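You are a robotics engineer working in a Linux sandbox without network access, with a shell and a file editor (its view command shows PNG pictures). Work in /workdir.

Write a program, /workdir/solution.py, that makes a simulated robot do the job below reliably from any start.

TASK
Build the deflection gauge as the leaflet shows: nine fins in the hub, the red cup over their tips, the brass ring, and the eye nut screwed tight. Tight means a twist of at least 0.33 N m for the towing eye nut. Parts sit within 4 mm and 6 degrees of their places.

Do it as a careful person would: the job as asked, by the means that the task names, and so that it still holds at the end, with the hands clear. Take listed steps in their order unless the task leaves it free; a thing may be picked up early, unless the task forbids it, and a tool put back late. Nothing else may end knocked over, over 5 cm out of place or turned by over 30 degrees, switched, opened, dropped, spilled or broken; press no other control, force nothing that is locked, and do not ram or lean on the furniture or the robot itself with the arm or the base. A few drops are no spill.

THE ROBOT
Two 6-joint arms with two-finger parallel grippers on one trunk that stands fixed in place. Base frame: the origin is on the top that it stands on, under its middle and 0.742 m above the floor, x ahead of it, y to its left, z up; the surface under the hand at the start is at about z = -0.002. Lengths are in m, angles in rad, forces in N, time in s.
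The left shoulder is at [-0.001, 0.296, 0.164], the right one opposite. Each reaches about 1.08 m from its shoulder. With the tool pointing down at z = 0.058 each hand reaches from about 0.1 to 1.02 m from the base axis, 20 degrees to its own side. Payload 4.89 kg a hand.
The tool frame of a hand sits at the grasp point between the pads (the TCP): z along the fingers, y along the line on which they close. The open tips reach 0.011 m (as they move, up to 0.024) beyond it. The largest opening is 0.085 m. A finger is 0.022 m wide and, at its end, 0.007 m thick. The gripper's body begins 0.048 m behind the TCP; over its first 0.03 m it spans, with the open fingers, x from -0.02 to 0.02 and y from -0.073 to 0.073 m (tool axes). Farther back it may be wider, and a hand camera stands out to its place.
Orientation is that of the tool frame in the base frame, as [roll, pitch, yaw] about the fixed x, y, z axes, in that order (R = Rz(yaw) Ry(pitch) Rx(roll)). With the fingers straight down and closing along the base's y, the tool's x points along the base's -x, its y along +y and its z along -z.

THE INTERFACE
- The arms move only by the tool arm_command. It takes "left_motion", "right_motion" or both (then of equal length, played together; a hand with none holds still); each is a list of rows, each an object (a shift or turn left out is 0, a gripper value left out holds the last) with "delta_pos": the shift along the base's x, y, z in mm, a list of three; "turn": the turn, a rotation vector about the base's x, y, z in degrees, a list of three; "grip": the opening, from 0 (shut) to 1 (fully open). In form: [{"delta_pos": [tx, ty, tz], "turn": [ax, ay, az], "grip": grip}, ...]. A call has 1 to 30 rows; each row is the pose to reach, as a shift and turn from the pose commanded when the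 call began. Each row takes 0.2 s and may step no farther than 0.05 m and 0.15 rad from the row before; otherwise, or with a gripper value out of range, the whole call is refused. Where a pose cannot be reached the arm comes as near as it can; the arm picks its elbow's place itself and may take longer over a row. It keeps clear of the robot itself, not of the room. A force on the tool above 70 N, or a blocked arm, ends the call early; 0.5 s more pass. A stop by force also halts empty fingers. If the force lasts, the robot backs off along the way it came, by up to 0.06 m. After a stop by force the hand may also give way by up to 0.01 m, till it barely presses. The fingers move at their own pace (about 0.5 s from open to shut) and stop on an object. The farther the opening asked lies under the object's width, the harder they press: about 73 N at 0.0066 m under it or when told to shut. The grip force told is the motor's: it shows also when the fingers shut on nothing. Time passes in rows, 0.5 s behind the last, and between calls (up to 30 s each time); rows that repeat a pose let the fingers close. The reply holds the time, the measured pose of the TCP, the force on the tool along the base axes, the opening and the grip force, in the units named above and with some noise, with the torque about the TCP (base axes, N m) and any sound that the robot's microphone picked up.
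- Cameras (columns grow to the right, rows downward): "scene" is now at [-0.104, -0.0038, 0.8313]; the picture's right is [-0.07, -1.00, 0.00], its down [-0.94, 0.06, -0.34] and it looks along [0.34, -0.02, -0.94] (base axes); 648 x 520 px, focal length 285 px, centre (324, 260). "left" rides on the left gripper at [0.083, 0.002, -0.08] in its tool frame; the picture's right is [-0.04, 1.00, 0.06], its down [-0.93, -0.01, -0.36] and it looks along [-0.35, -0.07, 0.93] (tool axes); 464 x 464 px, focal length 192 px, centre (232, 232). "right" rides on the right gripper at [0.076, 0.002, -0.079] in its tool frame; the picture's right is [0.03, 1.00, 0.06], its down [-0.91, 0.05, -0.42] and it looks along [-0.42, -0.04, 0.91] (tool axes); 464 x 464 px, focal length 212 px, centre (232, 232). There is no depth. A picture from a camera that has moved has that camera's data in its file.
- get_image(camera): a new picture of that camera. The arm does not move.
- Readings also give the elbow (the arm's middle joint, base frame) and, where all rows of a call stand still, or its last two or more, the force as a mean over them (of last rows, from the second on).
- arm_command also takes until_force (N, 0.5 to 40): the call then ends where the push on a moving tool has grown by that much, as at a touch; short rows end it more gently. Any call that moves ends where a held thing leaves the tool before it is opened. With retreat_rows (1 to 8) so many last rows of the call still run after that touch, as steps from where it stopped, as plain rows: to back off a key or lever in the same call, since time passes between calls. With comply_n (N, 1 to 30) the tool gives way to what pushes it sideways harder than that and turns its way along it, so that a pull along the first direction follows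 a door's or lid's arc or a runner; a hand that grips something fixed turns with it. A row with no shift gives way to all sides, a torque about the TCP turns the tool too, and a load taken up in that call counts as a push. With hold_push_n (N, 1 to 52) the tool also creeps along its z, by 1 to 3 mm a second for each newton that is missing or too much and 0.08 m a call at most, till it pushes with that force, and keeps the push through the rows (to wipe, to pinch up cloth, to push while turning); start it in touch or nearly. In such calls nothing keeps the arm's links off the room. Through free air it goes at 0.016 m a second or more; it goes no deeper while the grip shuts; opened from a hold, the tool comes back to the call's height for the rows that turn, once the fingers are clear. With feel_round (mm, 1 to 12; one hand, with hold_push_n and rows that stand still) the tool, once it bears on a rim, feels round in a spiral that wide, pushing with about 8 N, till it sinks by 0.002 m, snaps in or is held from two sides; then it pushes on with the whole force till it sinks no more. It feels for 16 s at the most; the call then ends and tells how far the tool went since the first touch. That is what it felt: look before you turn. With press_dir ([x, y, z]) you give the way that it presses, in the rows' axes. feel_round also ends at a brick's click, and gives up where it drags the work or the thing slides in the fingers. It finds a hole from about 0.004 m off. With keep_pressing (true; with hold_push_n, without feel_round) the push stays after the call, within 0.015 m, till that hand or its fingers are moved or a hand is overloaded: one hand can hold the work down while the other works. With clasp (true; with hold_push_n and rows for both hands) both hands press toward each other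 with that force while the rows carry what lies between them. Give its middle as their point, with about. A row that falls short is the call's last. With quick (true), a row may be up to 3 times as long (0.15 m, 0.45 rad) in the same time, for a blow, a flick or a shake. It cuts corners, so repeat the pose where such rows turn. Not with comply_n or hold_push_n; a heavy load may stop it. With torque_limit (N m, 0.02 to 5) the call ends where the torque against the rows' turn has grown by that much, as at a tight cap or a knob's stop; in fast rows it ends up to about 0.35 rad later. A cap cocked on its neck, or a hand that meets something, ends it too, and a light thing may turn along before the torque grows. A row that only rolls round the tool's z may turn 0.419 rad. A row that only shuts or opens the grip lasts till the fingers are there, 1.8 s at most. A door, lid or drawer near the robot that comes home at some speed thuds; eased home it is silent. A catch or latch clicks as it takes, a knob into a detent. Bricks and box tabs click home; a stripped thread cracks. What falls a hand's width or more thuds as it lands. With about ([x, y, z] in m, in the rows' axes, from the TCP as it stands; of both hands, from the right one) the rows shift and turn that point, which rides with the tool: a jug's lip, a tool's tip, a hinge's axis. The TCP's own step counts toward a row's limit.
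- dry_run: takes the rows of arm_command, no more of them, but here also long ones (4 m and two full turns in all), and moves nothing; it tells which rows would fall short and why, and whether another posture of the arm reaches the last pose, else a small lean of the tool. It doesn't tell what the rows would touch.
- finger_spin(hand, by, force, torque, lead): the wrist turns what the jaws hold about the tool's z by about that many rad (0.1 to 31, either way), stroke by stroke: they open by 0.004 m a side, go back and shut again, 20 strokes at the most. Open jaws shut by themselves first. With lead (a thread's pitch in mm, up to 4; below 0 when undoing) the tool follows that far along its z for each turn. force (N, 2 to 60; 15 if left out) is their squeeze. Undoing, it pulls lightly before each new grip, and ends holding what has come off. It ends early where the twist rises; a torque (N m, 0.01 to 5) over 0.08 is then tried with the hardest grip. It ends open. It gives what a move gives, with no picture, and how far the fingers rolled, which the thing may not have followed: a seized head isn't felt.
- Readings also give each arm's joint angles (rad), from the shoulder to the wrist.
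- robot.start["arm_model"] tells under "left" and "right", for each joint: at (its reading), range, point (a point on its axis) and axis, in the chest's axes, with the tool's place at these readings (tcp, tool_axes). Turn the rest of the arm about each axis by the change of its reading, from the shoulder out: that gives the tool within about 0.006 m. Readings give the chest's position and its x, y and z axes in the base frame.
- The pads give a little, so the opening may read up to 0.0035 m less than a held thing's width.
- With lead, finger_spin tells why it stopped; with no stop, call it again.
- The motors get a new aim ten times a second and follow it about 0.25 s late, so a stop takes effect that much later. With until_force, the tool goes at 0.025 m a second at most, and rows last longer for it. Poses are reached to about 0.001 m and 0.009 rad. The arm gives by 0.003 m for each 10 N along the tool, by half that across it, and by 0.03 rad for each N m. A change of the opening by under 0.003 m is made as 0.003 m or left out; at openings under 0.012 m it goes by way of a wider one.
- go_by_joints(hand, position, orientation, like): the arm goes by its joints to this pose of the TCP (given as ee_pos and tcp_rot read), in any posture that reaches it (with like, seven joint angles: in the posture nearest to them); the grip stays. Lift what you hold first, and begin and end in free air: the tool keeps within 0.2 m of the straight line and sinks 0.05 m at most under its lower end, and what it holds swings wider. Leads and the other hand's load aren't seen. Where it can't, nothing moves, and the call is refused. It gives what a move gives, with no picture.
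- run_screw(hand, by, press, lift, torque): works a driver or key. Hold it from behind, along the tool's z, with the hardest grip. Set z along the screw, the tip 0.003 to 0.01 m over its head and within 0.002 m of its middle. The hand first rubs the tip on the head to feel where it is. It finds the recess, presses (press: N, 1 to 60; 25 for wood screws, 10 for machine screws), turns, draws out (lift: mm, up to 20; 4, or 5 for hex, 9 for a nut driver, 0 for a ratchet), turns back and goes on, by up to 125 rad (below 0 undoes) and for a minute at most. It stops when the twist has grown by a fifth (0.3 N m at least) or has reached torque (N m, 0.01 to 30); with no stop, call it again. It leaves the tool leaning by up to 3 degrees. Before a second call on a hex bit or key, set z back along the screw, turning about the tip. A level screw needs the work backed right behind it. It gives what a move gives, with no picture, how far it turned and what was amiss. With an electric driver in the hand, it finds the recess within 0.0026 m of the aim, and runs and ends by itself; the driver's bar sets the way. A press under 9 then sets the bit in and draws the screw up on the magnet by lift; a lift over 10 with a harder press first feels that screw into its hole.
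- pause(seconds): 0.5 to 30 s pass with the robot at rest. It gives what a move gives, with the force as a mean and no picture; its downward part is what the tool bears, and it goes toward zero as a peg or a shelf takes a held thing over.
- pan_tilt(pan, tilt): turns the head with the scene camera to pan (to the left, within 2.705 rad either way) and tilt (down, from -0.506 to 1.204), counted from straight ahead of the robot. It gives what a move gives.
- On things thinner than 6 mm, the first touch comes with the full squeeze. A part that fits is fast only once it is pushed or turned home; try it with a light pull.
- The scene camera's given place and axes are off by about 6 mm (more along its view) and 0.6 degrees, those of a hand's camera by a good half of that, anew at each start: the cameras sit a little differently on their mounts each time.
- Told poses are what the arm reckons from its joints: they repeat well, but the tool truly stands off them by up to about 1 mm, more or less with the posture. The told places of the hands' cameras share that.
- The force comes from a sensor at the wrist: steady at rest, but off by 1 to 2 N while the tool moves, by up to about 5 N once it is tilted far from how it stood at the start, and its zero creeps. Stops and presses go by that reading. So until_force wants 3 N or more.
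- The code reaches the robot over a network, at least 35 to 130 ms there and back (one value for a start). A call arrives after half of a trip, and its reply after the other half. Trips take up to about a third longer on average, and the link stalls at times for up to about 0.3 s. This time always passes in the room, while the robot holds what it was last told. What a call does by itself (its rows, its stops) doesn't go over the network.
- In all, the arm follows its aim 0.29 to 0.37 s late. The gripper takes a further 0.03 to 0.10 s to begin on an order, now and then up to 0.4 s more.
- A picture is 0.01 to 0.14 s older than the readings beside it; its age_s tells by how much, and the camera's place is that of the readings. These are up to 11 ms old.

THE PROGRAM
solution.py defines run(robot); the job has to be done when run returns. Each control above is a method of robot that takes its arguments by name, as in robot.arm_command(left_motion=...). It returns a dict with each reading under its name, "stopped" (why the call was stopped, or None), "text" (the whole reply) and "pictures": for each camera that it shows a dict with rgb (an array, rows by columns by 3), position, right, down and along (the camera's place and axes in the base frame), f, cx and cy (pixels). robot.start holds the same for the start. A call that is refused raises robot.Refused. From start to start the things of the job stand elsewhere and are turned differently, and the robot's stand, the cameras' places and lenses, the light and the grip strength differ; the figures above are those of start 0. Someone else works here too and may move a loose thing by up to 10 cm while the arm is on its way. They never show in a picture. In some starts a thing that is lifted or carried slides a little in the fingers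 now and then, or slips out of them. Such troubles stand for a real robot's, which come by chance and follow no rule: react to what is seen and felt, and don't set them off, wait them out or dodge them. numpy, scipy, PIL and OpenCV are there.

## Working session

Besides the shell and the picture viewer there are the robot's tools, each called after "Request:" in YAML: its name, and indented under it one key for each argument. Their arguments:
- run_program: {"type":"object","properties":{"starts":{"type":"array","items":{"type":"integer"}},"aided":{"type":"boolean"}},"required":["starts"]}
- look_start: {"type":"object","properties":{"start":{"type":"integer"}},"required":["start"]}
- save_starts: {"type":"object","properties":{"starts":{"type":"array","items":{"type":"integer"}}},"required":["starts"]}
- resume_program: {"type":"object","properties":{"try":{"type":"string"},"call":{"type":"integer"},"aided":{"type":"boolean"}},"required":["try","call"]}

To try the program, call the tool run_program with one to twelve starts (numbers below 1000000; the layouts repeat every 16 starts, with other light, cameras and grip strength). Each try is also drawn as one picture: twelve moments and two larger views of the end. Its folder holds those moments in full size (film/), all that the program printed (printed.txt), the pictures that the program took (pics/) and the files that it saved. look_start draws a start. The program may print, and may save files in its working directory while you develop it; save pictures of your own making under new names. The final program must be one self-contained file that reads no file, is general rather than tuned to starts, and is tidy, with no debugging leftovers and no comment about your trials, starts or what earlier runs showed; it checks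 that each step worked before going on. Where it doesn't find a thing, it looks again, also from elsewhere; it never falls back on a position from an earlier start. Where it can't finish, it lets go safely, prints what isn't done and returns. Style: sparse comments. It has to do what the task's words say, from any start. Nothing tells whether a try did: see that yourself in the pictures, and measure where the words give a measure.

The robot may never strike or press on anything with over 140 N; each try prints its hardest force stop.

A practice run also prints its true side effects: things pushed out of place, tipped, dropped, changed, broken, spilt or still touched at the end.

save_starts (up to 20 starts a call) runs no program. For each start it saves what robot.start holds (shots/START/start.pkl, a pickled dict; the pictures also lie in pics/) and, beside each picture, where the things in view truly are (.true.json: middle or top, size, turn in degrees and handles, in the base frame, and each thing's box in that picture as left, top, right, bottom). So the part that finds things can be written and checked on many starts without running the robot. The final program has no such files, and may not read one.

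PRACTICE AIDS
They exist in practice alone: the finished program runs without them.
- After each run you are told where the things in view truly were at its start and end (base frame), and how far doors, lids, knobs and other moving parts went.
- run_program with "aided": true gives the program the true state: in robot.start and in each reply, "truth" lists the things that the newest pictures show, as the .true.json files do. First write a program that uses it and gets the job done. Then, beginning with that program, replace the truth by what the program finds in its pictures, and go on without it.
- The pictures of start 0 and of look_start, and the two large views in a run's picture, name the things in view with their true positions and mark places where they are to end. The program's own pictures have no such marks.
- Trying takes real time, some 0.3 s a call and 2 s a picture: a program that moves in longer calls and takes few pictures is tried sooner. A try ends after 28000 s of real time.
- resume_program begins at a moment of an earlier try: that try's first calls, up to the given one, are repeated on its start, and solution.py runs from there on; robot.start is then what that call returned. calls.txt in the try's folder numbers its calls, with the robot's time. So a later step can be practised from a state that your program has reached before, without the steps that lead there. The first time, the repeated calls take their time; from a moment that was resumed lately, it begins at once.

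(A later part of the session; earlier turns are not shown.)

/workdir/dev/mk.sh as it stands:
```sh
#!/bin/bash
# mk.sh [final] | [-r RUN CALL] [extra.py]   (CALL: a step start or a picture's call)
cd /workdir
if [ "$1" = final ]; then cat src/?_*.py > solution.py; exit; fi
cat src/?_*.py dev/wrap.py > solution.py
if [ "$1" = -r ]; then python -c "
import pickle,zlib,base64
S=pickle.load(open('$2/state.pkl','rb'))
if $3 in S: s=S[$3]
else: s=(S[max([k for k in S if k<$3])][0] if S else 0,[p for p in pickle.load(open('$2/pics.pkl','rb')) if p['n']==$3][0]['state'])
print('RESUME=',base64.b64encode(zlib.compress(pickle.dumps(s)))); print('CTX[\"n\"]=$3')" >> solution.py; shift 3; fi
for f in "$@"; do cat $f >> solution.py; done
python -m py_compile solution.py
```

```bash
cd /workdir && cat src/i_job.py
```

```text
# ---------------------------------------------------------------- the job

def way_in(T):
    """The tool's poses on its way to a grasp."""
    return [T @ pose(-Z * back) for back in (0.07, 0.045, 0.02, 0.0)]


def way_out(thing):
    """The shift that takes a thing out of its slot or off the bench."""
    return 0.05 * (thing.T[:3, 2] if thing.upright else Z)


def tightness(space, poses):
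    """A cost that grows as the arm's way through the poses gets narrower or nearer to its limits."""
    rows = space.straight(poses)
    leeway, robot_gap = (-1.0, -1.0) if rows is None else space.margins(rows)
    if leeway < 0.001:
        return np.inf
    out = np.hypot(*(chain("right", rows)[0][:, 3, :2] - SHOULDER[:2]).T).min()
    limit = np.minimum(rows - JOINT_LOW, JOINT_HIGH - rows).min()
    return np.maximum([0.01 - leeway, 0.035 - robot_gap, 0.22 - out, 0.15 - limit], 0) @ (150, 30, 20, 5)


def passing(part):
    return [grasp._replace(seating=False) for grasp in part.passing_grasps()]


def in_pad_plane(T):
    """What is left of a small offset in the tool's frame once the pads have shut."""
    return pose(T[:3, 3] * (1, 0, 1), turn(turn_vector(T[:3, :3]) * Y))


PITCH, TWIST = 0.00175, 0.6


class Job(Cell):
    POKES = np.array([(0, 0), (7, 0), (-7, 0), (0, 6), (0, -6), (14, 0), (-14, 0), (8, 6), (-8, -6), (8, -6), (-8, 6)]) * 1e-4

    def way_down(self, part, hold, seat):
        """The tool's poses on the way to a seat: well clear of it, just above its mouth, and home."""
        if isinstance(part, Fin):
            shifts = (0.018, 0, 0.07), (0, 0, SLOT_DEPTH * part.size + 0.005), (0, 0, 0)
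        else:
            mouth = STUD_TOP * part.size - seat[2, 3]
            shifts = Z * (mouth + 0.03), Z * (mouth + 0.004), Z * 0
        return [self.hub.T @ seat @ pose(shift) @ inverse(hold) for shift in shifts]

    def ways_to_seat(self, arm, part, hold, opening):
        space = arm.space(opening, [part], alone=True)
        loaded = arm.space(opening, [self.hub] + self.seated(), part, hold, alone=True)
        options = []
        for cost, seat in self.seats(part):
            poses = self.way_down(part, hold, seat)
            cost += tightness(space, poses)
            if cost < np.inf and tightness(loaded, poses) < np.inf:
                q = joints_for(arm.hand, poses[0])
                unwound = abs(q[5] * MIRROR[arm.hand][1] + 2.7) if part is self.nut else 0.0
                options += [(cost + unwound + 0.2 * joint_travel(q, arm.joints), seat)] * int(arm.can_swing(q[0]))
        return sorted(options, key=first)

    def ways_to_grip(self, thing, grasps, arms, lift):
        options = []
        for arm in arms:
            spaces = {opening: arm.space(opening, [thing], alone=not arm.other.load)
                      for opening in {grasp.opening for grasp in grasps}}
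            for grasp in grasps:
                poses = way_in(thing.T @ grasp.T)
                cost = grasp.cost + tightness(spaces[grasp.opening], poses + [shifted(poses[-1], lift)])
                if cost < np.inf:
                    q = joints_for(arm.hand, poses[0])
                    options += [(cost + 0.3 * joint_travel(q, arm.joints), arm, thing, grasp)] * int(arm.can_swing(q[0]))
        return sorted(options, key=first)

    def take(self, arm, thing, grasp):
        """Goes over a thing, looks at it once more and shuts the fingers on it; False if there is no way to it."""
        if not arm.reach(way_in(thing.T @ grasp.T), grasp.opening):
            return False
        before, seen = thing.T, thing if thing.seat is None else self.hub
        if not self.sight(seen, arm.picture()) and arm.other.load is not thing:
            self.lose(seen)
        if gap(before @ grasp.T, thing.T @ grasp.T)[0] > 0.006:
            raise Mishap(f"the {thing.name} has shifted")
        poses = way_in(thing.T @ grasp.T)
        arm.move(poses[1], 0.01)
        if arm.move(poses[-1], 0.005, until_force=5):
            arm.grip(0.0)
            if abs(arm.width - grasp.width) < 0.0025:
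                arm.carry(thing, in_pad_plane(inverse(arm.tool) @ poses[-1]) @ inverse(grasp.T))
                arm.seating = grasp.seating
                return True
            arm.grip(grasp.opening)
        arm.move(poses[0], 0.01)
        raise Mishap(f"the fingers did not get hold of the {thing.name}")

    def let_go(self, arm, play=0.012):
        arm.carry(None)
        arm.grip(arm.width + play)
        arm.move(way_in(arm.tool)[0], 0.01)

    def meeting(self, giver, part, hold, opening):
        """A pose of the part in the air and a grasp with which the other hand can take it over and seat it."""
        taker, given, best = giver.other, hand_balls(opening), (np.inf, None)

        def apart(grasp):
            taking = hand_balls(grasp.opening)
            between = apply(hold @ grasp.T, taking[:, :3])[:, None] - given[:, :3]
            return (np.linalg.norm(between, axis=-1) - taking[:, 3:] - given[:, 3]).min()

        grasps = sorted((grasp for grasp in part.grasps() if apart(grasp) > 0.001), key=lambda grasp: grasp.cost)[:8]
        grasps = [grasp for grasp in grasps if self.ways_to_seat(taker, part, inverse(grasp.T), grasp.opening)]
        grasps = grasps or [grasp for grasp in passing(part) if apart(grasp) > 0.001]
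        giving = giver.space(opening, load=part, hold=hold, alone=True)
        for grasp in itertools.islice(itertools.cycle(grasps), 300):
            a, b = inverse(hold)[:3, 2], grasp.T[:3, 2]
            R = axes_from(-Z, Y * MIRROR[giver.hand]) @ axes_from(a + b + self.rng.normal(0, 0.1, 3), a - b).T
            T = pose(self.rng.uniform((0.12, -0.25, 0.1), (0.34, 0.25, 0.42)), turn(self.rng.normal(0, 0.35, 3)) @ R)
            poses = way_in(T @ inverse(hold))
            cost = tightness(giving, poses) + T[2, 3]
            if cost < best[0]:
                q = joints_for(giver.hand, poses[-1])
                taking = Space(taker.hand, hand_balls(grasp.opening), giving.room, arm_solids(giver.hand, q, opening)[:-2])
                cost += tightness(taking, way_in(T @ grasp.T))
                if cost < best[0]:
                    cost += 30 * max(0.0, 0.03 - min(giving.leeway(q), taking.leeway(joints_for(taker.hand, T @ grasp.T))))
                    best = min(best, (cost, (T, grasp)), key=first)
        return best[1]

    def hand_over(self, giver):
        part = giver.load
        for _ in range(4):
            meeting = self.meeting(giver, part, giver.hold, giver.width + 0.012)
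            if meeting and giver.reach(way_in(meeting[0] @ inverse(giver.hold))[::-1]):
                self.measure_hold(giver, giver.picture())
                if self.take(giver.other, part, meeting[1]):
                    self.let_go(giver)
                    return giver.other
        raise Mishap(f"the {part.name} cannot be passed to the other hand")

    def fetch(self, parts):
        """Picks up one of the parts, unless one is held already, and gives the arm that can seat it."""
        arm = next((arm for arm in self.arms.values() if arm.load in parts), None) or self.pick_up(parts)
        for _ in range(4):
            if arm.seating and self.ways_to_seat(arm, arm.load, arm.hold, arm.width + 0.012):
                return arm
            arm = self.hand_over(arm)
        raise Mishap(f"neither hand can bring the {arm.load.name} to its place")

    def pick_up(self, parts):
        for seating in (True, False):
            options = []
            for part in parts:
                grasps = part.grasps() + ([] if seating else passing(part))
                grips = self.ways_to_grip(part, grasps, self.arms.values(), way_out(part))
                # parts near the hub go first, and so do fins whose grip leaves no room for their neighbours there
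                late = 5 * min(np.linalg.norm((part.centre - self.hub.centre)[:2]), 0.2)
                late += 10 * any(grasp.T[0, 2] < 0.05 for *_, grasp in grips)
                for cost, arm, _, grasp in grips[:24 // len(parts) + 3]:
                    ways = self.ways_to_seat(arm, part, inverse(grasp.T), grasp.opening) if seating else [(0.0,)]
                    options += [(cost + late + way[0], arm, part, grasp) for way in ways[:1]]
            for _, arm, part, grasp in sorted(options, key=first)[:12]:
                if (seating or self.meeting(arm, part, inverse(grasp.T), grasp.opening)) and self.take(arm, part, grasp):
                    arm.shift(way_out(part), 0.008)
                    return arm
        raise Mishap(f"no hand can get at the {parts[0].name}")

    def slid(self, arm, view):
        """The best fit of a load that may have slid between the pads."""
        part, blockers = arm.load, self.blockers([arm.load])
        slack = Slack(arm.tool @ pose(Z * 0.006), (0.003, 0.0003 if view.hand == arm.hand else 0.001, 0.003), (0.002, 0.05, 0.002))
        fits = [Fit(part.shape, shifted(part.T, -Z * drop), part.size, slack, [view], blockers) for drop in np.arange(5) * 0.007]
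        return max((fit.search().refine() for fit in fits), key=lambda fit: fit.score)

    def measure_hold(self, arm, view):
        fit = self.slid(arm, view)
        if fit.score > 0.35:
            arm.carry(arm.load, in_pad_plane(inverse(arm.tool) @ fit.T @ inverse(arm.hold)) @ arm.hold)

    def trim_hold(self, arm, view):
        """Lets the load share the errors of the view in which the hub was measured."""
        part, slack = arm.load, Slack(arm.tool, (0.0005, 0.0003, 0.0003), 0.002)
        fit = Fit(part.shape, part.T, part.size, slack, [view], self.blockers([part])).refine((2.5, 1.5))
        arm.carry(part, inverse(arm.tool) @ fit.T)

    def bring(self, arm, doubtful):
        """Takes the load over its seat and aligns it there by eye; gives the seat."""
        part = arm.load
        if doubtful:
            across = arm.tool[:3, 1]
            view = arm.other.look(part.centre, 0.02, (0.17, 0.22, 0.3), lambda back: abs(back @ across) - 0.55, [part])
            self.measure_hold(arm, view or arm.picture())
        for _, seat in self.ways_to_seat(arm, part, arm.hold, arm.width + 0.012)[:4]:
            if arm.reach(self.way_down(part, arm.hold, seat)):
                view = arm.picture()
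                if not self.sight(self.hub, view):
                    self.lose(self.hub)
                if not doubtful and gap(self.slid(arm, view).T, part.T)[0] > 0.0025:
                    return self.bring(arm, True)
                self.trim_hold(arm, view)
                return seat
        raise Mishap(f"there is no free way to the hub with the {part.name}")

    def lower(self, arm, home, heights, force):
        """Lowers the tool through heights above a pose till it bears; gives the height at which it did."""
        if arm.move(shifted(home, Z * heights[0]), 0.005, until_force=4):
            arm.play([shifted(home, Z * height) for height in heights], until_force=force)
        return arm.tool[2, 3] - home[2, 3]

    def seat_part(self, parts, push_home):
        arm = self.fetch(parts)
        for attempt in range(3):
            seat = self.bring(arm, attempt > 0)
            clear, mouth, home = self.way_down(arm.load, arm.hold, seat)
            if push_home(arm, home, mouth[2, 3] - home[2, 3], attempt):
                arm.load.seat = seat
                return arm
            arm.shift(Z * max(0.003, mouth[2, 3] - arm.tool[2, 3]), 0.005)
            arm.move(clear, 0.01)
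        raise Mishap(f"the {arm.load.name} does not go into its place")

    def poke_fin(self, arm, home, mouth, attempt):
        heights = np.concatenate([mouth - MM * np.arange(10), np.linspace(mouth - 0.012, 0.003, 5), 0.002 - MM * np.arange(13)])
        for offset in self.POKES[:len(self.POKES) if attempt else 1]:
            height = self.lower(arm, shifted(home, arm.load.T[:3, :2] @ offset), heights, 3.5)
            if height < mouth - 0.011 or height > mouth:
                return abs(height) < 0.003 and bool(self.now["stopped"])
            arm.shift(Z * 0.005, 0.005)
        return False

    def slide_on(self, arm, home, mouth, _):
        """Lowers a round part over the shaft, giving way to where the shaft pushes it."""
        free, height = arm.reads("contact_force"), mouth
        for _ in range(6):
            height = self.lower(arm, home, np.linspace(height, -0.007, int(min(height / MM + 7, 28))), 5)
            if height < 0.002 or height > mouth:
                return abs(height + 0.001) < 0.003 and bool(self.now["stopped"])
            push = (arm.reads("contact_force") - free) * (1, 1, 0)
            home, height = shifted(home, unit(push) * min(0.0003 * np.linalg.norm(push), 0.0008)), height + 0.002
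            arm.shift(Z * 0.003, 0.003)
        return False

    def leave(self, arm, T):
        """Lets go of a seated part and makes sure that it stays in a pose."""
        part = arm.load
        self.let_go(arm)
        part.T = T
        if not self.sight(part, arm.picture()):
            if not any(self.sight(part, view) for view in self.look_about(part.centre, 0.02, 2, (0.2, 0.28), self.group(self.hub))):
                self.lose(part, "did not stay in its place")
        part.T = T

    def set_part(self, parts, push_home):
        arm = self.seat_part(parts, push_home)
        self.leave(arm, self.hub.T @ arm.load.seat)

    def set_fins(self, count):
        while sum(fin.seat is not None for fin in self.fins) < count:
            self.set_part([fin for fin in self.fins if fin.seat is None], self.poke_fin)

    def set_round(self, part):
        if part.seat is None:
            self.set_part([part], self.slide_on)

    def roll(self, arm, angle, lead=PITCH, **options):
        """Turns the tool about the nut's axis; an angle over zero screws in."""
        axis, shares = self.nut.T[:3, 3], np.linspace(0, 1, int(abs(angle) / 0.115) + 3)[1:]
        return arm.play([shifted(turned_about(arm.tool, axis, -Z * angle * share), -Z * lead * angle * share / (2 * np.pi))
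                         for share in shares], **options)

    def catch_thread(self, arm, home, mouth, _):
        """Sets the nut on the stud and turns it; tells whether it then holds against a light pull."""
        height, unwound = self.lower(arm, home, mouth - MM * np.arange(16), 4), arm.roll_left
        if height > mouth - 0.001 or not self.now["stopped"]:
            return False
        if all(self.roll(arm, unwound / 2, hold_push_n=6, torque_limit=0.25) for _ in range(2)):
            sunk = arm.tool[2, 3]
            arm.shift(Z * 0.006, MM, until_force=12)
            if arm.tool[2, 3] < sunk + 0.0015:
                return True
        for share in (0.5, 1.0):
            self.roll(arm, (arm.roll_left - unwound) * share)
        return False

    def steady(self, arm):
        """Takes hold of a fin, so that the gauge cannot turn with the nut."""
        options = [way for fin in self.fins for way in self.ways_to_grip(fin, fin.steadying_grasps(), [arm], 0 * Z)]
        if not any(self.take(*option[1:]) for option in sorted(options, key=first)[:12]):
            raise Mishap("the other hand cannot get at a fin to steady the gauge")

    def regrip(self, arm):
        """Takes the nut anew, half a turn back; gives what the wrist reads without a twist."""
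        held = arm.tool
        arm.grip(0.06)
        arm.move(held)
        self.roll(arm, -np.pi, 0.0)
        untwisted = arm.reads("moment")[2]
        arm.grip(0.0)
        return untwisted

    def pull_tight(self, arm, untwisted):
        while arm.roll_left > 0.1:
            self.roll(arm, 0.05)
            if arm.reads("moment")[2] - untwisted >= TWIST:
                return True
        return False

    def screw_nut(self):
        arm = self.holder(self.nut) if self.nut.seat is not None else self.seat_part([self.nut], self.catch_thread)
        if not arm.other.load:
            self.steady(arm.other)
        untwisted, snug = 0.0, False
        for _ in range(40):
            if arm.roll_left < 2.0:
                untwisted = self.regrip(arm)
            if snug and self.pull_tight(arm, untwisted):
                break
            snug = not snug and not self.roll(arm, min(arm.roll_left, np.pi), torque_limit=0.2)
        else:
            raise Mishap("the eye nut does not get tight")

    def check_nut(self):
        if self.nut.T[2, 3] - (self.hub.T @ self.nut.seat)[2, 3] > 0.0035:
            raise Mishap("the eye nut binds above its seat")

    def set_down(self, arm):
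        """Lowers a loose part into a rack's free slot, or else onto a free spot of the bench."""
        part, space = arm.load, arm.space(arm.width + 0.012, [arm.load], alone=True)
        options = [(-1.0, T @ inverse(arm.hold)) for T, seat in self.berths(part) if seat is None]
        spots = level_grid((0.1, -0.3), (0.35, 0.31), 0.04, self.bench + 0.02).reshape(-1, 3)
        depth = max(apply(inverse(arm.tool), part.faces)[..., 2].max(), 0.027)
        for spot, clearance in zip(spots, solid_distances(spots, self.solids([part]) + FIXED).min(1)):
            options += [(-clearance, tool_down(spot + Z * (depth - 0.02), yaw)) for yaw in np.arange(4) * np.pi / 2]
        for _, T in sorted(options, key=first)[:60]:
            poses = [shifted(T, Z * height) for height in (0.07, 0.03, 0.0)]
            if tightness(space, poses) < np.inf and arm.reach(poses):
                self.poke_fin(arm, T, 0.03, isinstance(part, Fin))
                return

    def stand_back(self):
        """Lets go of whatever is held, setting a loose part down first, and lifts both hands clear."""
        for arm in sorted(self.arms.values(), key=lambda arm: arm.load is not self.nut):
            if arm.load and arm.load.seat is None and arm.load is not arm.other.load:
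                self.set_down(arm)
            if arm.load:
                self.let_go(arm, 0.03 if arm.load is self.nut else 0.012)
        for arm in self.arms.values():
            arm.rise()

    def place_hub(self):
        """Moves the hub a little if the fins and hands would have no room around it."""
        hub, size = self.hub, self.hub.size
        others = [thing for thing in self.things if thing is not hub and thing.seat is None]
        fixed = FIXED + [solid for thing in others if isinstance(thing, Leaflet) for solid in thing.solids()]
        loose = [solid for thing in others for solid in thing.solids()]
        hands = [drum(*part.centre[:2], 0, 0.15, 0.06) for part in (self.cup, self.ring, self.nut) if part in others]
        around = np.vstack([spokes(18) * out + Z * up for out, up in (
            (0.075 * size, 0.06 * size), (0.075 * size + 0.012, 0.125 * size), (0.05 * size + 0.1, 0.143 * size + 0.09),
            (0.05 * size + 0.118, 0.143 * size + 0.16))])
        base, start, options = spokes(18) * HUB_RADIUS * size + Z * 0.008, hub.T[:3, 3], []
        for place in [start, *level_grid((0.13, -0.16), (0.27, 0.161), 0.01, start[2]).reshape(-1, 3)]:
            gaps = solid_distances(np.linspace(start, place, 12)[:, None] + base, fixed + loose).min((1, 2))
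            if gaps.min() >= min(gaps[0] - 0.001, 0.006):
                lack = [max(0.0, need - solid_distances(place + around, solids).min())
                        for solids, need in ((fixed, 0.025), (loose + hands, 0.012))]
                cost = 30 * lack[0] + 6 * lack[1] + 3 * max(0.0, abs(place[1]) - 0.1) + np.linalg.norm(place - start)
                options.append((cost + 0.1 * (place is not start), place - start))
        for _, shift in sorted(options, key=first)[:10]:
            if not shift.any():
                return
            for _, arm, _, grasp in self.ways_to_grip(hub, hub.grasps(), self.arms.values(), Z * 0.01)[:30]:
                T = hub.T @ grasp.T
                poses = line(T, shifted(T, shift), 0.015) + way_in(shifted(T, shift))[::-1]
                if tightness(arm.space(grasp.opening, [hub], alone=True), poses) < 1 and self.take(arm, hub, grasp):
                    try:
                        arm.shift(Z * 0.011, 0.003)
                        arm.shift(shift, 0.005, until_force=10)
                        arm.shift(-Z * 0.02, 0.0015, until_force=15)
                    finally:
                        self.put(hub, flat_pose(*hub.T[:2, 3], start[2], yaw_of(hub.T)))
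                        self.let_go(arm, 0.02)
                    return

    def attempt(self, step, seeking=True):
        """Tries a step a few times; tells whether it got done."""
        for _ in range(6):
            try:
                while seeking and self.missing:
                    self.search(next(iter(self.missing)))
                step()
                return True
            except (Mishap, self.robot.Refused) as mishap:
                print(f"Trouble: {mishap}.")
        return False

    def steps(self):
        return [("finding the parts", self.survey),
                ("making room around the hub", self.place_hub),
                *((f"fin {k}", functools.partial(self.set_fins, k)) for k in range(1, FINS + 1)),
                ("the red cup", lambda: self.set_round(self.cup)),
                ("the brass ring", lambda: self.set_round(self.ring)),
                ("tightening the eye nut", self.screw_nut),
                ("seating the eye nut on the ring", self.check_nut)]


def run(robot):
    job = Job(robot)
    steps = job.steps()
    try:
        while steps and job.attempt(steps[0][1]):
            del steps[0]
    finally:
        undone = [name for name, _ in steps] + ["standing back"] * (not job.attempt(job.stand_back, seeking=False))
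        print(f"Not done: {', '.join(undone)}." if undone else "The gauge is built and the eye nut is tight.")
```

```bash
cd /workdir && cat dev/wrap.py dev/ed.py dev/w.py dev/ff.sh dev/fake.py dev/why.py dev/x2.py; ls runs | tail -40
```

```text
# ======== dev wrapper
import pickle,time,traceback,base64,zlib
np.set_printoptions(precision=4,suppress=True,linewidth=220)
PICS=[];STATE={}; CTX={'n':0,'truth':[],'tag':'','job':None}
RESUME=None
def r1(v,k=1000): return np.round(np.asarray(v,float)*k,1)
def log(*a): print('%4d %6.1f'%(CTX['n'],CTX['job'].now['time_s']),*a)
class Spy:
    def __init__(s,r): s.r=r; s.start=r.start; s.Refused=r.Refused
    def __getattr__(s,name):
        f=getattr(s.r,name)
        def call(**kw):
            CTX['n']+=1
            try: r=f(**kw)
            except s.Refused as e: log('   REFUSED',name,str(e)[:200]); raise
            CTX['truth']=r.get('truth',CTX['truth'])
            if name=='get_image':
                p=dict(r['pictures'][kw['camera']]); j=CTX['job']
                p.update(cam=kw['camera'],tag=CTX['tag'],truth=CTX['truth'],n=CTX['n'],last={k:v for k,v in j.now.items() if k not in('pictures','truth','arm_model')},state=snapshot(j))
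                p['rgb']=cv2.imencode('.png',p['rgb'])[1]; PICS.append(p)
            elif name=='dry_run':
                if 'every row' not in r['text']: log('   DRY',r['text'][:230].replace('\n',' '))
            else:
                x=[l for l in r['text'].split('\n') if not l.startswith(('left_','right_','time_s','chest','head','left joints','right joints')) and 'changed by as much' not in l]
                if x: log('   NOTE',' | '.join(x)[:230])
            return r
        return call
def snapshot(j):
    if j.nut is None: return None
    allt=list(j.things)+[p for p in [j.hub,*j.fins,j.cup,j.ring,j.nut] if p not in j.things]
    return dict(missing={allt.index(t):c for t,c in j.missing.items()},bench=j.bench,things=[(type(t).__name__,t.T,t.size,t.seat,t in j.things,round((t.shape.faces[...,1].max()-.018)/RACK_PITCH*2+1)) for t in allt],
                arms={h:(a.mount.copy(),allt.index(a.load) if a.load else None,a.hold,a.least_width,a.seating) for h,a in j.arms.items()})
def restore(j,S):
    j.bench=S['bench']; allt=[]; j.things=[]; j.fins=[]
    for k,T,s,seat,there,slots in S['things']:
        t=Rack(T,s,slots) if k=='Rack' else globals()[k](T,s); t.seat=seat; allt.append(t)
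        if there: j.things.append(t)
        if k=='Fin': j.fins.append(t)
        elif k in('Hub','Cup','Ring','Nut'): setattr(j,k.lower(),t)
    M=S.get('missing',{}); j.missing={allt[i]:M[i] if isinstance(M,dict) else allt[i].centre for i in M}
    for h,(m,i,hold,lw,se) in S['arms'].items():
        a=j.arms[h]; a.mount[:]=m; a.load=None if i is None else allt[i]; a.hold=hold; a.least_width=lw; a.seating=se
TC={'fin':('gauge fin',(.03,0,.08)),'hub':('hub',(0,0,.1063)),'red cup':('cup',(0,0,.0153)),'brass ring':('ring',(0,0,.005)),'eye nut':('nut',(0,0,.029))}
def vs_truth(t):
    name,c=TC[t.name]; c=apply(t.T,np.array(c)*t.size); C=[x for x in CTX['truth'] if name in x['name']]
    if not C: return ''
    x=min(C,key=lambda x:np.linalg.norm(c-x['centre']))
    return 'TRUE-own %s tilt %d/%d'%(r1(t.T[:3,:3].T@(x['centre']-c)),x['tilt'],np.degrees(np.arccos(np.clip(t.T[2,2],-1,1))))
def trace(cls,name,after,before=None):
    f=getattr(cls,name)
    def g(s,*a,**k):
        b=before(s,*a,**k) if before else None
        r=f(s,*a,**k); after(s,r,b,*a,**k); return r
    setattr(cls,name,g)
LAST={}
trace(Fit,'refine',lambda s,r,b,*a,**k:LAST.update(fit=s))
_worth=worth_of
def worth_of(f,t): w=_worth(f,t); LAST['worth']=w; LAST['best']=max(LAST.get('best',0),w); return w
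def delta(A,B): D_=inverse(A)@B; return '%s %s'%(r1(D_[:3,3]),r1(np.degrees(turn_vector(D_[:3,:3])),1))
def fs(): return 'pic %d score %.2f n %d'%(len(PICS)-1,LAST['fit'].score,LAST['fit'].count)
trace(Cell,'sight',lambda s,r,b,t,v:log('  sight',t.name,r,'worth %.2f'%LAST['worth'],fs(),delta(b,LAST['fit'].T),vs_truth(t)),lambda s,t,v:t.T)
trace(Cell,'find',lambda s,r,b,t,*a:log('  find',t.name,r,'worth %.2f'%LAST['best'],t.centre,'pic',len(PICS)-1,vs_truth(t)),lambda *a:LAST.update(best=0))
trace(Job,'measure_hold',lambda s,r,b,a,v,*x:log('  hold',a.hand,'by',v.hand,delta(b,a.hold),vs_truth(a.load)),lambda s,a,*x:a.hold)
trace(Job,'trim_hold',lambda s,r,b,a,v,*x:log('  trim',a.hand,fs(),delta(b,a.hold),vs_truth(a.load)),lambda s,a,*x:a.hold)
trace(Job,'slid',lambda s,r,b,a,v:log('  slid pic %d score %.2f n %d'%(len(PICS)-1,r.score,r.count),delta(a.load.T,r.T),vs_truth(a.load)))
trace(Job,'roll',lambda s,r,b,a,an,*x,**k:an>0 and log('  roll %.2f'%an,r,'h %.1f'%((s.nut.T[2,3]-s.hub.T[2,3]-NUT_SEAT*s.nut.size)*1000),'F',a.reads('contact_force'),'M',a.reads('moment'),'w %.1f'%(a.width*1000)))
trace(Job,'lower',lambda s,r,b,a,*x:log('  lower %.1f'%(r*1000),'stop',bool(s.now['stopped']),'F',r1(a.load.T[:3,:3].T@(a.reads('contact_force')-b),1),'M',r1(a.load.T[:3,:3].T@a.reads('moment'),100)),lambda s,a,*x:a.reads('contact_force'))
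trace(Job,'take',lambda s,r,b,a,t,g:log(' take',a.hand,t.name,r,'cost %.2f'%g.cost,t.centre,'w %.1f/%.1f'%(a.width*1000,g.width*1000),'F',a.reads('contact_force'),a.reads('grasp_force')))
trace(Arm,'look',lambda s,r,b,*a,**k:log('  look',s.hand,r and r.eye))
def run(robot):
    job=CTX['job']=Job(Spy(robot)); t0=time.process_time()
    try:
        first=0
        if RESUME: first,S=pickle.loads(zlib.decompress(base64.b64decode(RESUME))); restore(job,S)
        for k,(name,step) in list(enumerate(job.steps()))[first:]:
            if k and 'experiment' in globals(): return experiment(job)
            STATE[CTX['n']]=(k,snapshot(job)); CTX['tag']=name; log('STEP',name,'cpu %.0f'%(time.process_time()-t0))
            if not job.attempt(step): log('FAILED',name); break
            if not k: log('bench %.1f size %.3f'%(job.bench*1000,job.hub.size),vs_truth(job.hub))
        else: log('DONE')
        STATE[CTX['n']]=(99,snapshot(job)); job.attempt(job.stand_back,False)
    except Exception: log('FAILED',traceback.format_exc()[-700:])
    finally:
        pickle.dump(PICS,open('pics.pkl','wb')); pickle.dump(STATE,open('state.pkl','wb'))
        open('log.txt','w').write('\n'.join(LINES)+'\n'); _print('\n'.join(l[:200] for l in LINES if 'Trouble' in l or 'DONE' in l)[-600:],*[l[-300:] for l in LINES if 'FAILED' in l])
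LINES=[]; _print=print
def print(*a): LINES.append(' '.join(map(str,a)))
def sub(f,a,b,n=1):
    s=open(f).read(); assert s.count(a)>=1,(f,a); open(f,'w').write(s.replace(a,b) if n==0 else s.replace(a,b,n))
def cut(f,start,end,new):
    s=open(f).read(); i=s.index(start); j=s.index(end,i) if end else len(s); open(f,'w').write(s[:i]+new+s[j:])
A,B,C,D_,E,F,G,H,I=sorted(__import__('glob').glob('src/?_*.py'))[:9]
import pickle,sys,time,glob,os
for f in sorted(glob.glob('src/?_*.py')): exec(compile(open(f).read(),f,'exec'))
exec(open('dev/wrap.py').read().split("LAST={}")[0])
D=np.radians
def rballs(last):
    out=[]
    for h in HANDS:
        c,r=arm_balls(h,np.delete(last[h+'_joint angles'],2),hand_balls(float(np.clip(last[h+'_width'],0,.085)))); out.append(np.column_stack([c[0],r]))
    return np.vstack(out)
def pics(run): return pickle.load(open(run+'/pics.pkl','rb'))
def rgb(p): return p['rgb'] if p['rgb'].ndim==3 else cv2.imdecode(p['rgb'],1)
class Dummy: Refused=ValueError
def moment(p):
    "job and view as they were at a picture"
    d=Dummy(); d.start=p['last']; j=Job(d)
    if p.get('state'): restore(j,p['state'])
    v=View({**p,'rgb':rgb(p)},p['cam'],j.arms[p['cam']].mount,rballs(p['last'])); v.p=p; CTX['truth']=p['truth']; CTX['job']=j
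    return j,v
def overlay(v,items,size=300,blockers=None,pad=12):
    P=[v.project(apply(T,v.outline(sh,T,s,blockers)[0]*s)) for sh,T,s in items]; A=np.vstack(P)
    if len(A)<4: return None
    c=(A.min(0)+A.max(0))/2; K=size/(np.ptp(A,axis=0).max()+2*pad)
    im=cv2.warpAffine(v.rgb.astype(np.uint8),np.array([[K,0,size/2-K*c[0]],[0,K,size/2-K*c[1]]]),(size,size),flags=cv2.INTER_CUBIC)
    for p,col in zip(P,itertools.cycle([(0,255,255),(255,0,255),(0,255,0),(0,0,255)])):
        for x in (p-c)*K+size/2: cv2.circle(im,(int(x[0]*16),int(x[1]*16)),12,col,-1,cv2.LINE_AA,4)
    return im
def show(ims,cols=6,out='dev/a.png'):
    ims=[i for i in ims if i is not None]; h=max(i.shape[0] for i in ims); w=max(i.shape[1] for i in ims); cols=min(cols,len(ims))
    ims=[np.pad(i if i.ndim==3 else np.dstack([i]*3),((0,h-i.shape[0]),(0,w-i.shape[1]),(0,0))) for i in ims]
    while len(ims)%cols: ims.append(ims[0]*0)
    cv2.imwrite(out,np.vstack([np.hstack(ims[i:i+cols]) for i in range(0,len(ims),cols)])[...,::-1])
export OMP_NUM_THREADS=1 OPENBLAS_NUM_THREADS=1
python dev/fake.py 0::2 > dev/f0.txt 2>&1 & python dev/fake.py 1::2 > dev/f1.txt 2>&1; wait; cat dev/f0.txt dev/f1.txt | cut -c1-230 | tail -${1:-20}
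# kinematic stand-in: planning only, perception = belief
import sys,glob,pickle,time,traceback
for f in sorted(glob.glob('src/?_*.py')): exec(compile(open(f).read(),f,'exec'))
np.set_printoptions(precision=3,suppress=True,linewidth=200)
class Fake:
    class Refused(Exception): pass
    def __init__(s,last):
        s.q={h:np.delete(last[h+'_joint angles'],2) for h in HANDS}; s.w={h:.016 for h in HANDS}; s.t=0; s.calls=0; s.start=s.reply(); s.want={}
    def reply(s,stopped=None):
        r={'stopped':stopped,'time_s':s.t,'text':''}
        for h in HANDS:
            T=tool_at(h,s.q[h]); r.update({h+'_ee_pos':T[:3,3],h+'_tcp_rot':Rotation.from_matrix(T[:3,:3]).as_euler('xyz'),h+'_joint angles':np.insert(s.q[h],2,0),h+'_width':s.w[h],h+'_contact_force':np.zeros(3),h+'_moment':np.zeros(3)})
        return r
    def poses(s,kw):
        h=[k for k in kw if k.endswith('_motion')][0][:-7]; A=tool_at(h,s.q[h]); rows=kw[h+'_motion']; assert len(rows)<=30,len(rows)
        return h,[A]+[pose(A[:3,3]+np.array(r['delta_pos'])*MM,turn(np.radians(r['turn']))@A[:3,:3]) for r in rows],rows
    def dry_run(s,**kw):
        h,P,_=s.poses(kw); return {'text':'every row' if all(joints_for(h,T) is not None for T in P[1:]) else 'no'}
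    def arm_command(s,**kw):
        h,P,rows=s.poses(kw); s.calls+=1; s.t+=.2*len(rows)+.6
        g=np.array([gap(A,B) for A,B in zip(P,P[1:])]).max(0); assert g[0]<=.05 and g[1]<=.42,g
        s.q[h]=joints_for(h,P[-1]); assert s.q[h] is not None
        if 'grip' in rows[-1]: s.w[h]=rows[-1]['grip']*FULL_OPEN or s.want[h]
        return s.reply()
class Dry(Job):
    def sight(s,t,v): return True
    def measure_hold(s,*a): pass
    def trim_hold(s,*a): pass
    def slid(s,a,v): return a.load
    def catch_thread(s,arm,home,mouth,_): arm.move(shifted(home,Z*.003)); u=arm.roll_left; s.roll(arm,u/2); s.roll(arm,u/2); return True
    def roll(s,*a,**k): super().roll(*a,**k); return 'torque_limit' not in k
    def pull_tight(s,*a): return True
    def lower(s,arm,home,heights,force): arm.move(home); s.now['stopped']='x'; return 0.
    def take(s,arm,t,g):
        s.robot.want[arm.hand]=g.width; r=super().take(arm,t,g); s.notes.append('%s%s%s'%(arm.hand[0].upper(),'%.1f'%g.cost if g.cost else '','' if r else '!')); return r
Arm.picture=lambda s:None
SURV=sorted(glob.glob('runs/01[45]_*'),key=lambda r:int(r.split('start')[1])%16)
def make(r):
    z,th,last=pickle.load(open(r+'/scene.pkl','rb')); j=Dry(Fake(last)); j.bench=z; j.notes=[]
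    for k,T,s,slots in th:
        t=Rack(T,s,slots) if k=='Rack' else globals()[k](T,s); j.things.append(t)
        if k=='Fin': j.fins.append(t)
        elif k in('Hub','Cup','Ring','Nut'): setattr(j,k.lower(),t)
    return j
def play(j,name):
    t0=time.time(); h0=j.hub.T[:2,3].copy(); ok=True
    try:
        for n,step in j.steps()[1:]+[('back',j.stand_back)]:
            step(); j.notes.append('|')
    except Mishap as e: j.notes.append('FAIL %s: %s'%(n,e)); ok=False
    print(name,h0,j.hub.T[:2,3],''.join(j.notes),'sim %d calls %d cpu %d'%(j.robot.t,j.robot.calls,time.time()-t0),flush=True); return ok
if __name__=='__main__':
    for r in eval('SURV[%s]'%sys.argv[1]): play(make(r),r[14:])
exec(open('dev/fake.py').read().replace("__main__","x"))
def names(j,skip): return ['bench','wall','wall']+['%s%d.%d'%(t.name,i,k) for i,t in enumerate(j.things) if t not in skip for k in range(len(t.body))]
def why(j,a,f,P,op):
    sp=a.space(op,[f],alone=True); q=sp.straight(P)
    if q is None: return 'noIK'
    ro,rb=sp.gaps(q); i=np.unravel_index(ro.argmin(),(len(P),3,len(sp.room))); k=rb.argmin()%rb.shape[1]
    return '%.1f room %.0f p%d sec%d %s; robot %.0f sec%d #%d swing %d'%(tightness(sp,P),ro.min()*1000,i[0],i[1],names(j,[f])[i[2]],rb.min()*1000,k//9,k%9,a.can_swing(q[0,0]))
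def explain(j,f,G):
    print('  part',f.centre,round(np.degrees(yaw_of(f.T))),f.T[:3,2],[a.joints[0] for a in j.arms.values()])
    for g in G: print('   %.1f'%g.cost,' || '.join(why(j,a,f,way_in(f.T@g.T),g.opening) for a in j.arms.values()))
def experiment(job):
    rng=np.random.default_rng(int(job.hub.size*1e6)); job.attempt(job.place_hub)
    def drop():
        fins=[f for f in job.fins if f.seat is None]
        arm=job.pick_up([fins[i] for i in rng.permutation(len(fins))[:3]]); fin=arm.load
        T=turned_about(shifted(arm.tool,rng.uniform((-.008,-.008,-.015),(.008,.008,.005))),fin.centre,rng.normal(0,.03,3))
        arm.move(T); arm.carry(None); arm.grip(0.02); arm.grip(0.0)
        job.things.remove(fin); job.missing[fin]=fin.centre; return fin
    for k in range(3):
        CTX['tag']='drop%d'%k
        try: fin=drop()
        except Mishap as e: log(e); fin=list(job.missing)[0]
        STATE[CTX['n']]=(2,snapshot(job)); log('STEP dropped')
        if not job.attempt(lambda:fin.seat is not None or job.set_part([fin],job.poke_fin)):
            log('FAILED',k)
            if job.missing or job.holder(fin): break
    job.attempt(job.stand_back,False); log('DONE')
015_start18
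015_start3
015_start5
015_start6
015_start8
015_start9
016_start0
016_start1
016_start3
016_start5
017_start5
018_start5
019_start5
020_start0
020_start1
020_start13
020_start3
020_start4
020_start7
021_start0
021_start1
021_start3
021_start5
021_start6
021_start8
022_start20
022_start22
022_start23
022_start24
022_start25
022_start26
022_start27
022_start29
022_start30
022_start31
023_start8
024_start10
024_start11
024_start15
024_start8
```

```bash
cd /workdir && bash dev/mk.sh final && ls runs/022_start25 runs/022_start26 && grep -n "roll\|lower\|STEP\|Trouble\|take" runs/022_start22/log.txt | tail -45 | cut -c1-200
```

```text
runs/022_start25:
calls.txt
film
film.png
log.txt
pics
pics.pkl
printed.txt
solution.py
state.pkl

runs/022_start26:
calls.txt
film
film.png
log.txt
pics
pics.pkl
printed.txt
solution.py
state.pkl
61: 175  369.5   lower -0.4 stop True F [ 0.1 -0.1  0.5] M [ 1.7 -3.8 -3. ]
63: 178  373.6 STEP fin 7 cpu 41
65: 185  387.4  take right fin True cost 0.00 [0.2074 0.4084 0.0921] w 5.1/5.2 F [0.2 0.  0.1] 34.3
69: 192  403.3   lower -0.4 stop True F [ 0.7 -1.7  1.1] M [13.5  1.4 -1.9]
71: 195  407.7 STEP fin 8 cpu 42
73: 203  423.6  take left fin True cost 0.50 [ 0.2862 -0.1589  0.0917] w 5.1/5.2 F [-0.4  0.9  0.1] 33.5
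81: 220  451.3   lower -0.0 stop True F [-0.1 -0.3  1.2] M [-7.4  5.8  1. ]
83: 223  455.5 STEP fin 9 cpu 43
85: 229  465.3  take left fin True cost 0.20 [ 0.2977 -0.2029  0.0914] w 5.1/5.2 F [-0.3  0.7  0.3] 34.3
89: 237  482.9   lower -1.2 stop True F [-0.8 -0.1  1.7] M [-12.1  -1.    2.9]
91: 240  486.9 STEP the red cup cpu 44
93: 249  505.8  take left red cup True cost 0.45 [0.0296 0.1709 0.0105] w 36.5/36.6 F [0.  0.4 1.1] 35.6
97: 257  525.5   lower -0.3 stop True F [-0.   0.2  2. ] M [-19.2 -11.    4.9]
99: 260  529.7 STEP the brass ring cpu 46
101: 267  544.0  take right brass ring True cost 0.45 [ 0.0005 -0.1922  0.0005] w 38.4/38.5 F [ 0.7  0.  -0.1] 35.4
105: 277  566.4   lower 0.9 stop True F [ 0.5  0.5 -0.8] M [ 10.3 -10.9   1. ]
107: 280  570.8 STEP tightening the eye nut cpu 49
109: 288  589.1  take right eye nut True cost -0.20 [ 0.1138 -0.1455  0.0056] w 30.1/29.8 F [-0.4 -1.1  0.4] 35.7
113: 301  615.1  take left eye nut True cost 0.00 [ 0.2689 -0.0601  0.1503] w 10.2/10.5 F [1.1 0.5 1.3] 36.5
117: 309  630.1   lower 11.0 stop True F [-0.1  3.4 -0.5] M [-10.9  -3.4  -2. ]
118: 310  636.1   roll 2.74 True h 10.1 F [-1.9  5.4  2. ] M [-0.07  0.    0.03] w 10.2
119: 311  642.1   roll 2.74 True h 9.0 F [-0.2  2.2  4.9] M [-0.03  0.11  0.05] w 10.2
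121: 320  657.6  take right fin True cost 0.00 [0.2286 0.0861 0.0926] w 5.8/5.2 F [ 0.   2.1 -0.8] 33.7
122: 325  677.2   roll 3.14 True h 12.0 F [-2.6  1.3  0.5] M [-0.12  0.28  0.04] w 10.2
123: 330  696.1   roll 3.13 True h 10.9 F [-3.6 -0.8  0.8] M [-0.16 -0.05  0.04] w 10.2
124: 335  715.1   roll 3.14 True h 10.3 F [ 1.2  0.5 -0.3] M [-0.03  0.14  0.04] w 10.2
125: 340  733.9   roll 3.14 True h 9.4 F [0.5 1.3 0.7] M [-0.13  0.03  0.02] w 10.2
126: 345  752.7   roll 3.14 True h 8.9 F [ 0.6  1.4 -0.3] M [-0.14  0.04  0.03] w 10.2
127: 350  771.7   roll 3.14 True h 7.6 F [0.8 1.7 0.4] M [-0.18  0.09  0.01] w 10.2
128: 355  790.5   roll 3.14 True h 7.0 F [ 0.1  1.2 -0.5] M [-0.07 -0.01  0.01] w 10.2
129: 360  809.4   roll 3.14 True h 6.0 F [0.  1.5 0.4] M [-0.07 -0.05  0.  ] w 10.2
130: 365  828.2   roll 3.14 True h 5.3 F [-0.2  1.7  0.4] M [-0.15 -0.05  0.  ] w 10.2
132: 370  842.9   roll 3.14 False h 4.9 F [-0.3  0.8  0.1] M [-0.06 -0.06 -0.25] w 10.2
133: 371  844.3   roll 0.05 True h 4.9 F [-0.3  0.4 -0.2] M [-0.09 -0.02  0.2 ] w 10.2
134: 372  845.7   roll 0.05 True h 4.9 F [-0.3  0.2  0.3] M [-0.1   0.02  0.35] w 10.2
135: 373  847.1   roll 0.05 True h 4.9 F [0.5 1.4 0.1] M [-0.18  0.    0.43] w 10.2
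136: 374  848.5   roll 0.05 True h 4.9 F [0.8 1.9 0.3] M [-0.45 -0.21  0.48] w 10.9
137: 375  849.9   roll 0.05 True h 4.9 F [ 3.8  2.1 -0.1] M [-0.13  0.04  0.6 ] w 10.9
138: 375  849.9 STEP seating the eye nut on the ring cpu 51
139:Trouble: the eye nut binds above its seat.
140:Trouble: the eye nut binds above its seat.
141:Trouble: the eye nut binds above its seat.
142:Trouble: the eye nut binds above its seat.
143:Trouble: the eye nut binds above its seat.
144:Trouble: the eye nut binds above its seat.
```

```bash
cd /workdir && tail -30 runs/022_start25/log.txt | cut -c1-300; echo; tail -22 runs/022_start26/log.txt | cut -c1-250
```

```text
 368  714.2  take left eye nut False cost 0.75 [ 0.1483 -0.3093  0.0066] w 46.7/26.7 F [-0.2  0.   0.4] 0.0
Trouble: no hand can get at the eye nut.
 369  714.2    DRY left hand would fall short: row 12, 13, 14, 15, 16, 17 (row 12: the arm would meet the robot's body; short by 0.012 m and 0.0 rad; no clear posture reaches the last pose from here)
 369  714.2  take left eye nut False cost 0.45 [ 0.1483 -0.3093  0.0066] w 46.7/26.7 F [-0.2  0.   0.4] 0.0
 370  714.2    DRY left hand would fall short: row 11, 12, 13, 14, 15, 16 (row 11: the arm would meet the robot's body; short by 0.022 m and 0.0 rad; no clear posture reaches the last pose from here; it does with the tool turned by [0.122, 0.506, -0
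 370  714.2  take left eye nut False cost 0.20 [ 0.1483 -0.3093  0.0066] w 46.7/26.7 F [-0.2  0.   0.4] 0.0
 371  714.2    DRY left hand would fall short: row 11, 12, 13, 14, 15, 16 (row 11: the arm would meet the other arm; short by 0.027 m and 0.0 rad; no clear posture reaches the last pose from here; it does with the tool turned by [-0.122, 0.227, 0.07
 371  714.2  take left eye nut False cost 0.45 [ 0.1483 -0.3093  0.0066] w 46.7/26.7 F [-0.2  0.   0.4] 0.0
 372  714.2    DRY left hand would fall short: row 9, 10, 11, 12, 13, 14, 15, 16 (row 9: the arm would meet the other arm; short by 0.009 m and 0.035 rad; no clear posture reaches the last pose from here)
 372  714.2  take left eye nut False cost 0.75 [ 0.1483 -0.3093  0.0066] w 46.7/26.7 F [-0.2  0.   0.4] 0.0
Trouble: no hand can get at the eye nut.
 373  714.2    DRY left hand would fall short: row 12, 13, 14, 15, 16, 17 (row 12: the arm would meet the robot's body; short by 0.012 m and 0.0 rad; no clear posture reaches the last pose from here)
 373  714.2  take left eye nut False cost 0.45 [ 0.1483 -0.3093  0.0066] w 46.7/26.7 F [-0.2  0.   0.4] 0.0
 374  714.2    DRY left hand would fall short: row 11, 12, 13, 14, 15, 16 (row 11: the arm would meet the robot's body; short by 0.022 m and 0.0 rad; no clear posture reaches the last pose from here; it does with the tool turned by [0.122, 0.506, -0
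 374  714.2  take left eye nut False cost 0.20 [ 0.1483 -0.3093  0.0066] w 46.7/26.7 F [-0.2  0.   0.4] 0.0
 375  714.2    DRY left hand would fall short: row 11, 12, 13, 14, 15, 16 (row 11: the arm would meet the other arm; short by 0.027 m and 0.0 rad; no clear posture reaches the last pose from here; it does with the tool turned by [-0.122, 0.227, 0.07
 375  714.2  take left eye nut False cost 0.45 [ 0.1483 -0.3093  0.0066] w 46.7/26.7 F [-0.2  0.   0.4] 0.0
 376  714.2    DRY left hand would fall short: row 9, 10, 11, 12, 13, 14, 15, 16 (row 9: the arm would meet the other arm; short by 0.009 m and 0.035 rad; no clear posture reaches the last pose from here)
 376  714.2  take left eye nut False cost 0.75 [ 0.1483 -0.3093  0.0066] w 46.7/26.7 F [-0.2  0.   0.4] 0.0
Trouble: no hand can get at the eye nut.
 377  714.2    DRY left hand would fall short: row 12, 13, 14, 15, 16, 17 (row 12: the arm would meet the robot's body; short by 0.012 m and 0.0 rad; no clear posture reaches the last pose from here)
 377  714.2  take left eye nut False cost 0.45 [ 0.1483 -0.3093  0.0066] w 46.7/26.7 F [-0.2  0.   0.4] 0.0
 378  714.2    DRY left hand would fall short: row 11, 12, 13, 14, 15, 16 (row 11: the arm would meet the robot's body; short by 0.022 m and 0.0 rad; no clear posture reaches the last pose from here; it does with the tool turned by [0.122, 0.506, -0
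 378  714.2  take left eye nut False cost 0.20 [ 0.1483 -0.3093  0.0066] w 46.7/26.7 F [-0.2  0.   0.4] 0.0
 379  714.2    DRY left hand would fall short: row 11, 12, 13, 14, 15, 16 (row 11: the arm would meet the other arm; short by 0.027 m and 0.0 rad; no clear posture reaches the last pose from here; it does with the tool turned by [-0.122, 0.227, 0.07
 379  714.2  take left eye nut False cost 0.45 [ 0.1483 -0.3093  0.0066] w 46.7/26.7 F [-0.2  0.   0.4] 0.0
 380  714.2    DRY left hand would fall short: row 9, 10, 11, 12, 13, 14, 15, 16 (row 9: the arm would meet the other arm; short by 0.009 m and 0.035 rad; no clear posture reaches the last pose from here)
 380  714.2  take left eye nut False cost 0.75 [ 0.1483 -0.3093  0.0066] w 46.7/26.7 F [-0.2  0.   0.4] 0.0
Trouble: no hand can get at the eye nut.
 380  714.2 FAILED tightening the eye nut

 254  519.4   slid pic 49 score 0.77 n 70 [ 0.9 -0.3  0.5] [-0.1 -0.5  0. ] TRUE-own [-0.1  0.1  0.3] tilt 0/0
 254  519.4   trim right pic 49 score 0.73 n 68 [-0.3 -0.3  0.2] [-0.1  0.   0. ] TRUE-own [0.2 0.2 0.1] tilt 0/0
 256  527.5   lower -0.5 stop True F [0.6 0.2 1.3] M [-9.  16.8  3. ]
 259  532.0   sight fin True worth 0.71 pic 50 score 0.71 n 76 [0.6 0.1 0. ] [-0.1  0.3 -0.1] TRUE-own [ 0.3  0.1 -0.7] tilt 0/0
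 259  532.0 STEP fin 9 cpu 46
 262  535.3   sight fin True worth 0.62 pic 51 score 0.62 n 94 [ 0.2 -0.2  0. ] [-0.4  0.1 -0.5] TRUE-own [0.4 0.  0.3] tilt 0/0
 265  542.0  take right fin True cost 0.20 [0.2746 0.2536 0.0867] w 5.2/5.0 F [0.6 0.8 0.3] 91.4
 268  544.4    NOTE stopped in row 5 (right hand): the held thing left the tool; the commanded pose is now the measured one
Trouble: the fin slipped out of the fingers.
 273  550.8   look right [0.3823 0.2318 0.3354]
 277  561.7   look right [0.0983 0.2848 0.2739]
 281  569.8   look right [ 0.3544 -0.0571  0.2743]
 281  569.8   find fin True worth 0.76 [ 0.4169  0.212  -0.0037] pic 54 TRUE-own [ 0.  -0.7  0.3] tilt 90/89
 284  602.4   look right [0.321  0.1382 0.2989]
 287  608.6   look right [0.5095 0.2852 0.2995]
 287  608.6   find fin True worth 0.83 [ 0.4169  0.2117 -0.0041] pic 56 TRUE-own [ 0.2 -1.1  0.2] tilt 90/90
Trouble: no hand can get at the fin.
Trouble: no hand can get at the fin.
Trouble: no hand can get at the fin.
Trouble: no hand can get at the fin.
Trouble: no hand can get at the fin.
 287  608.6 FAILED fin 9
```

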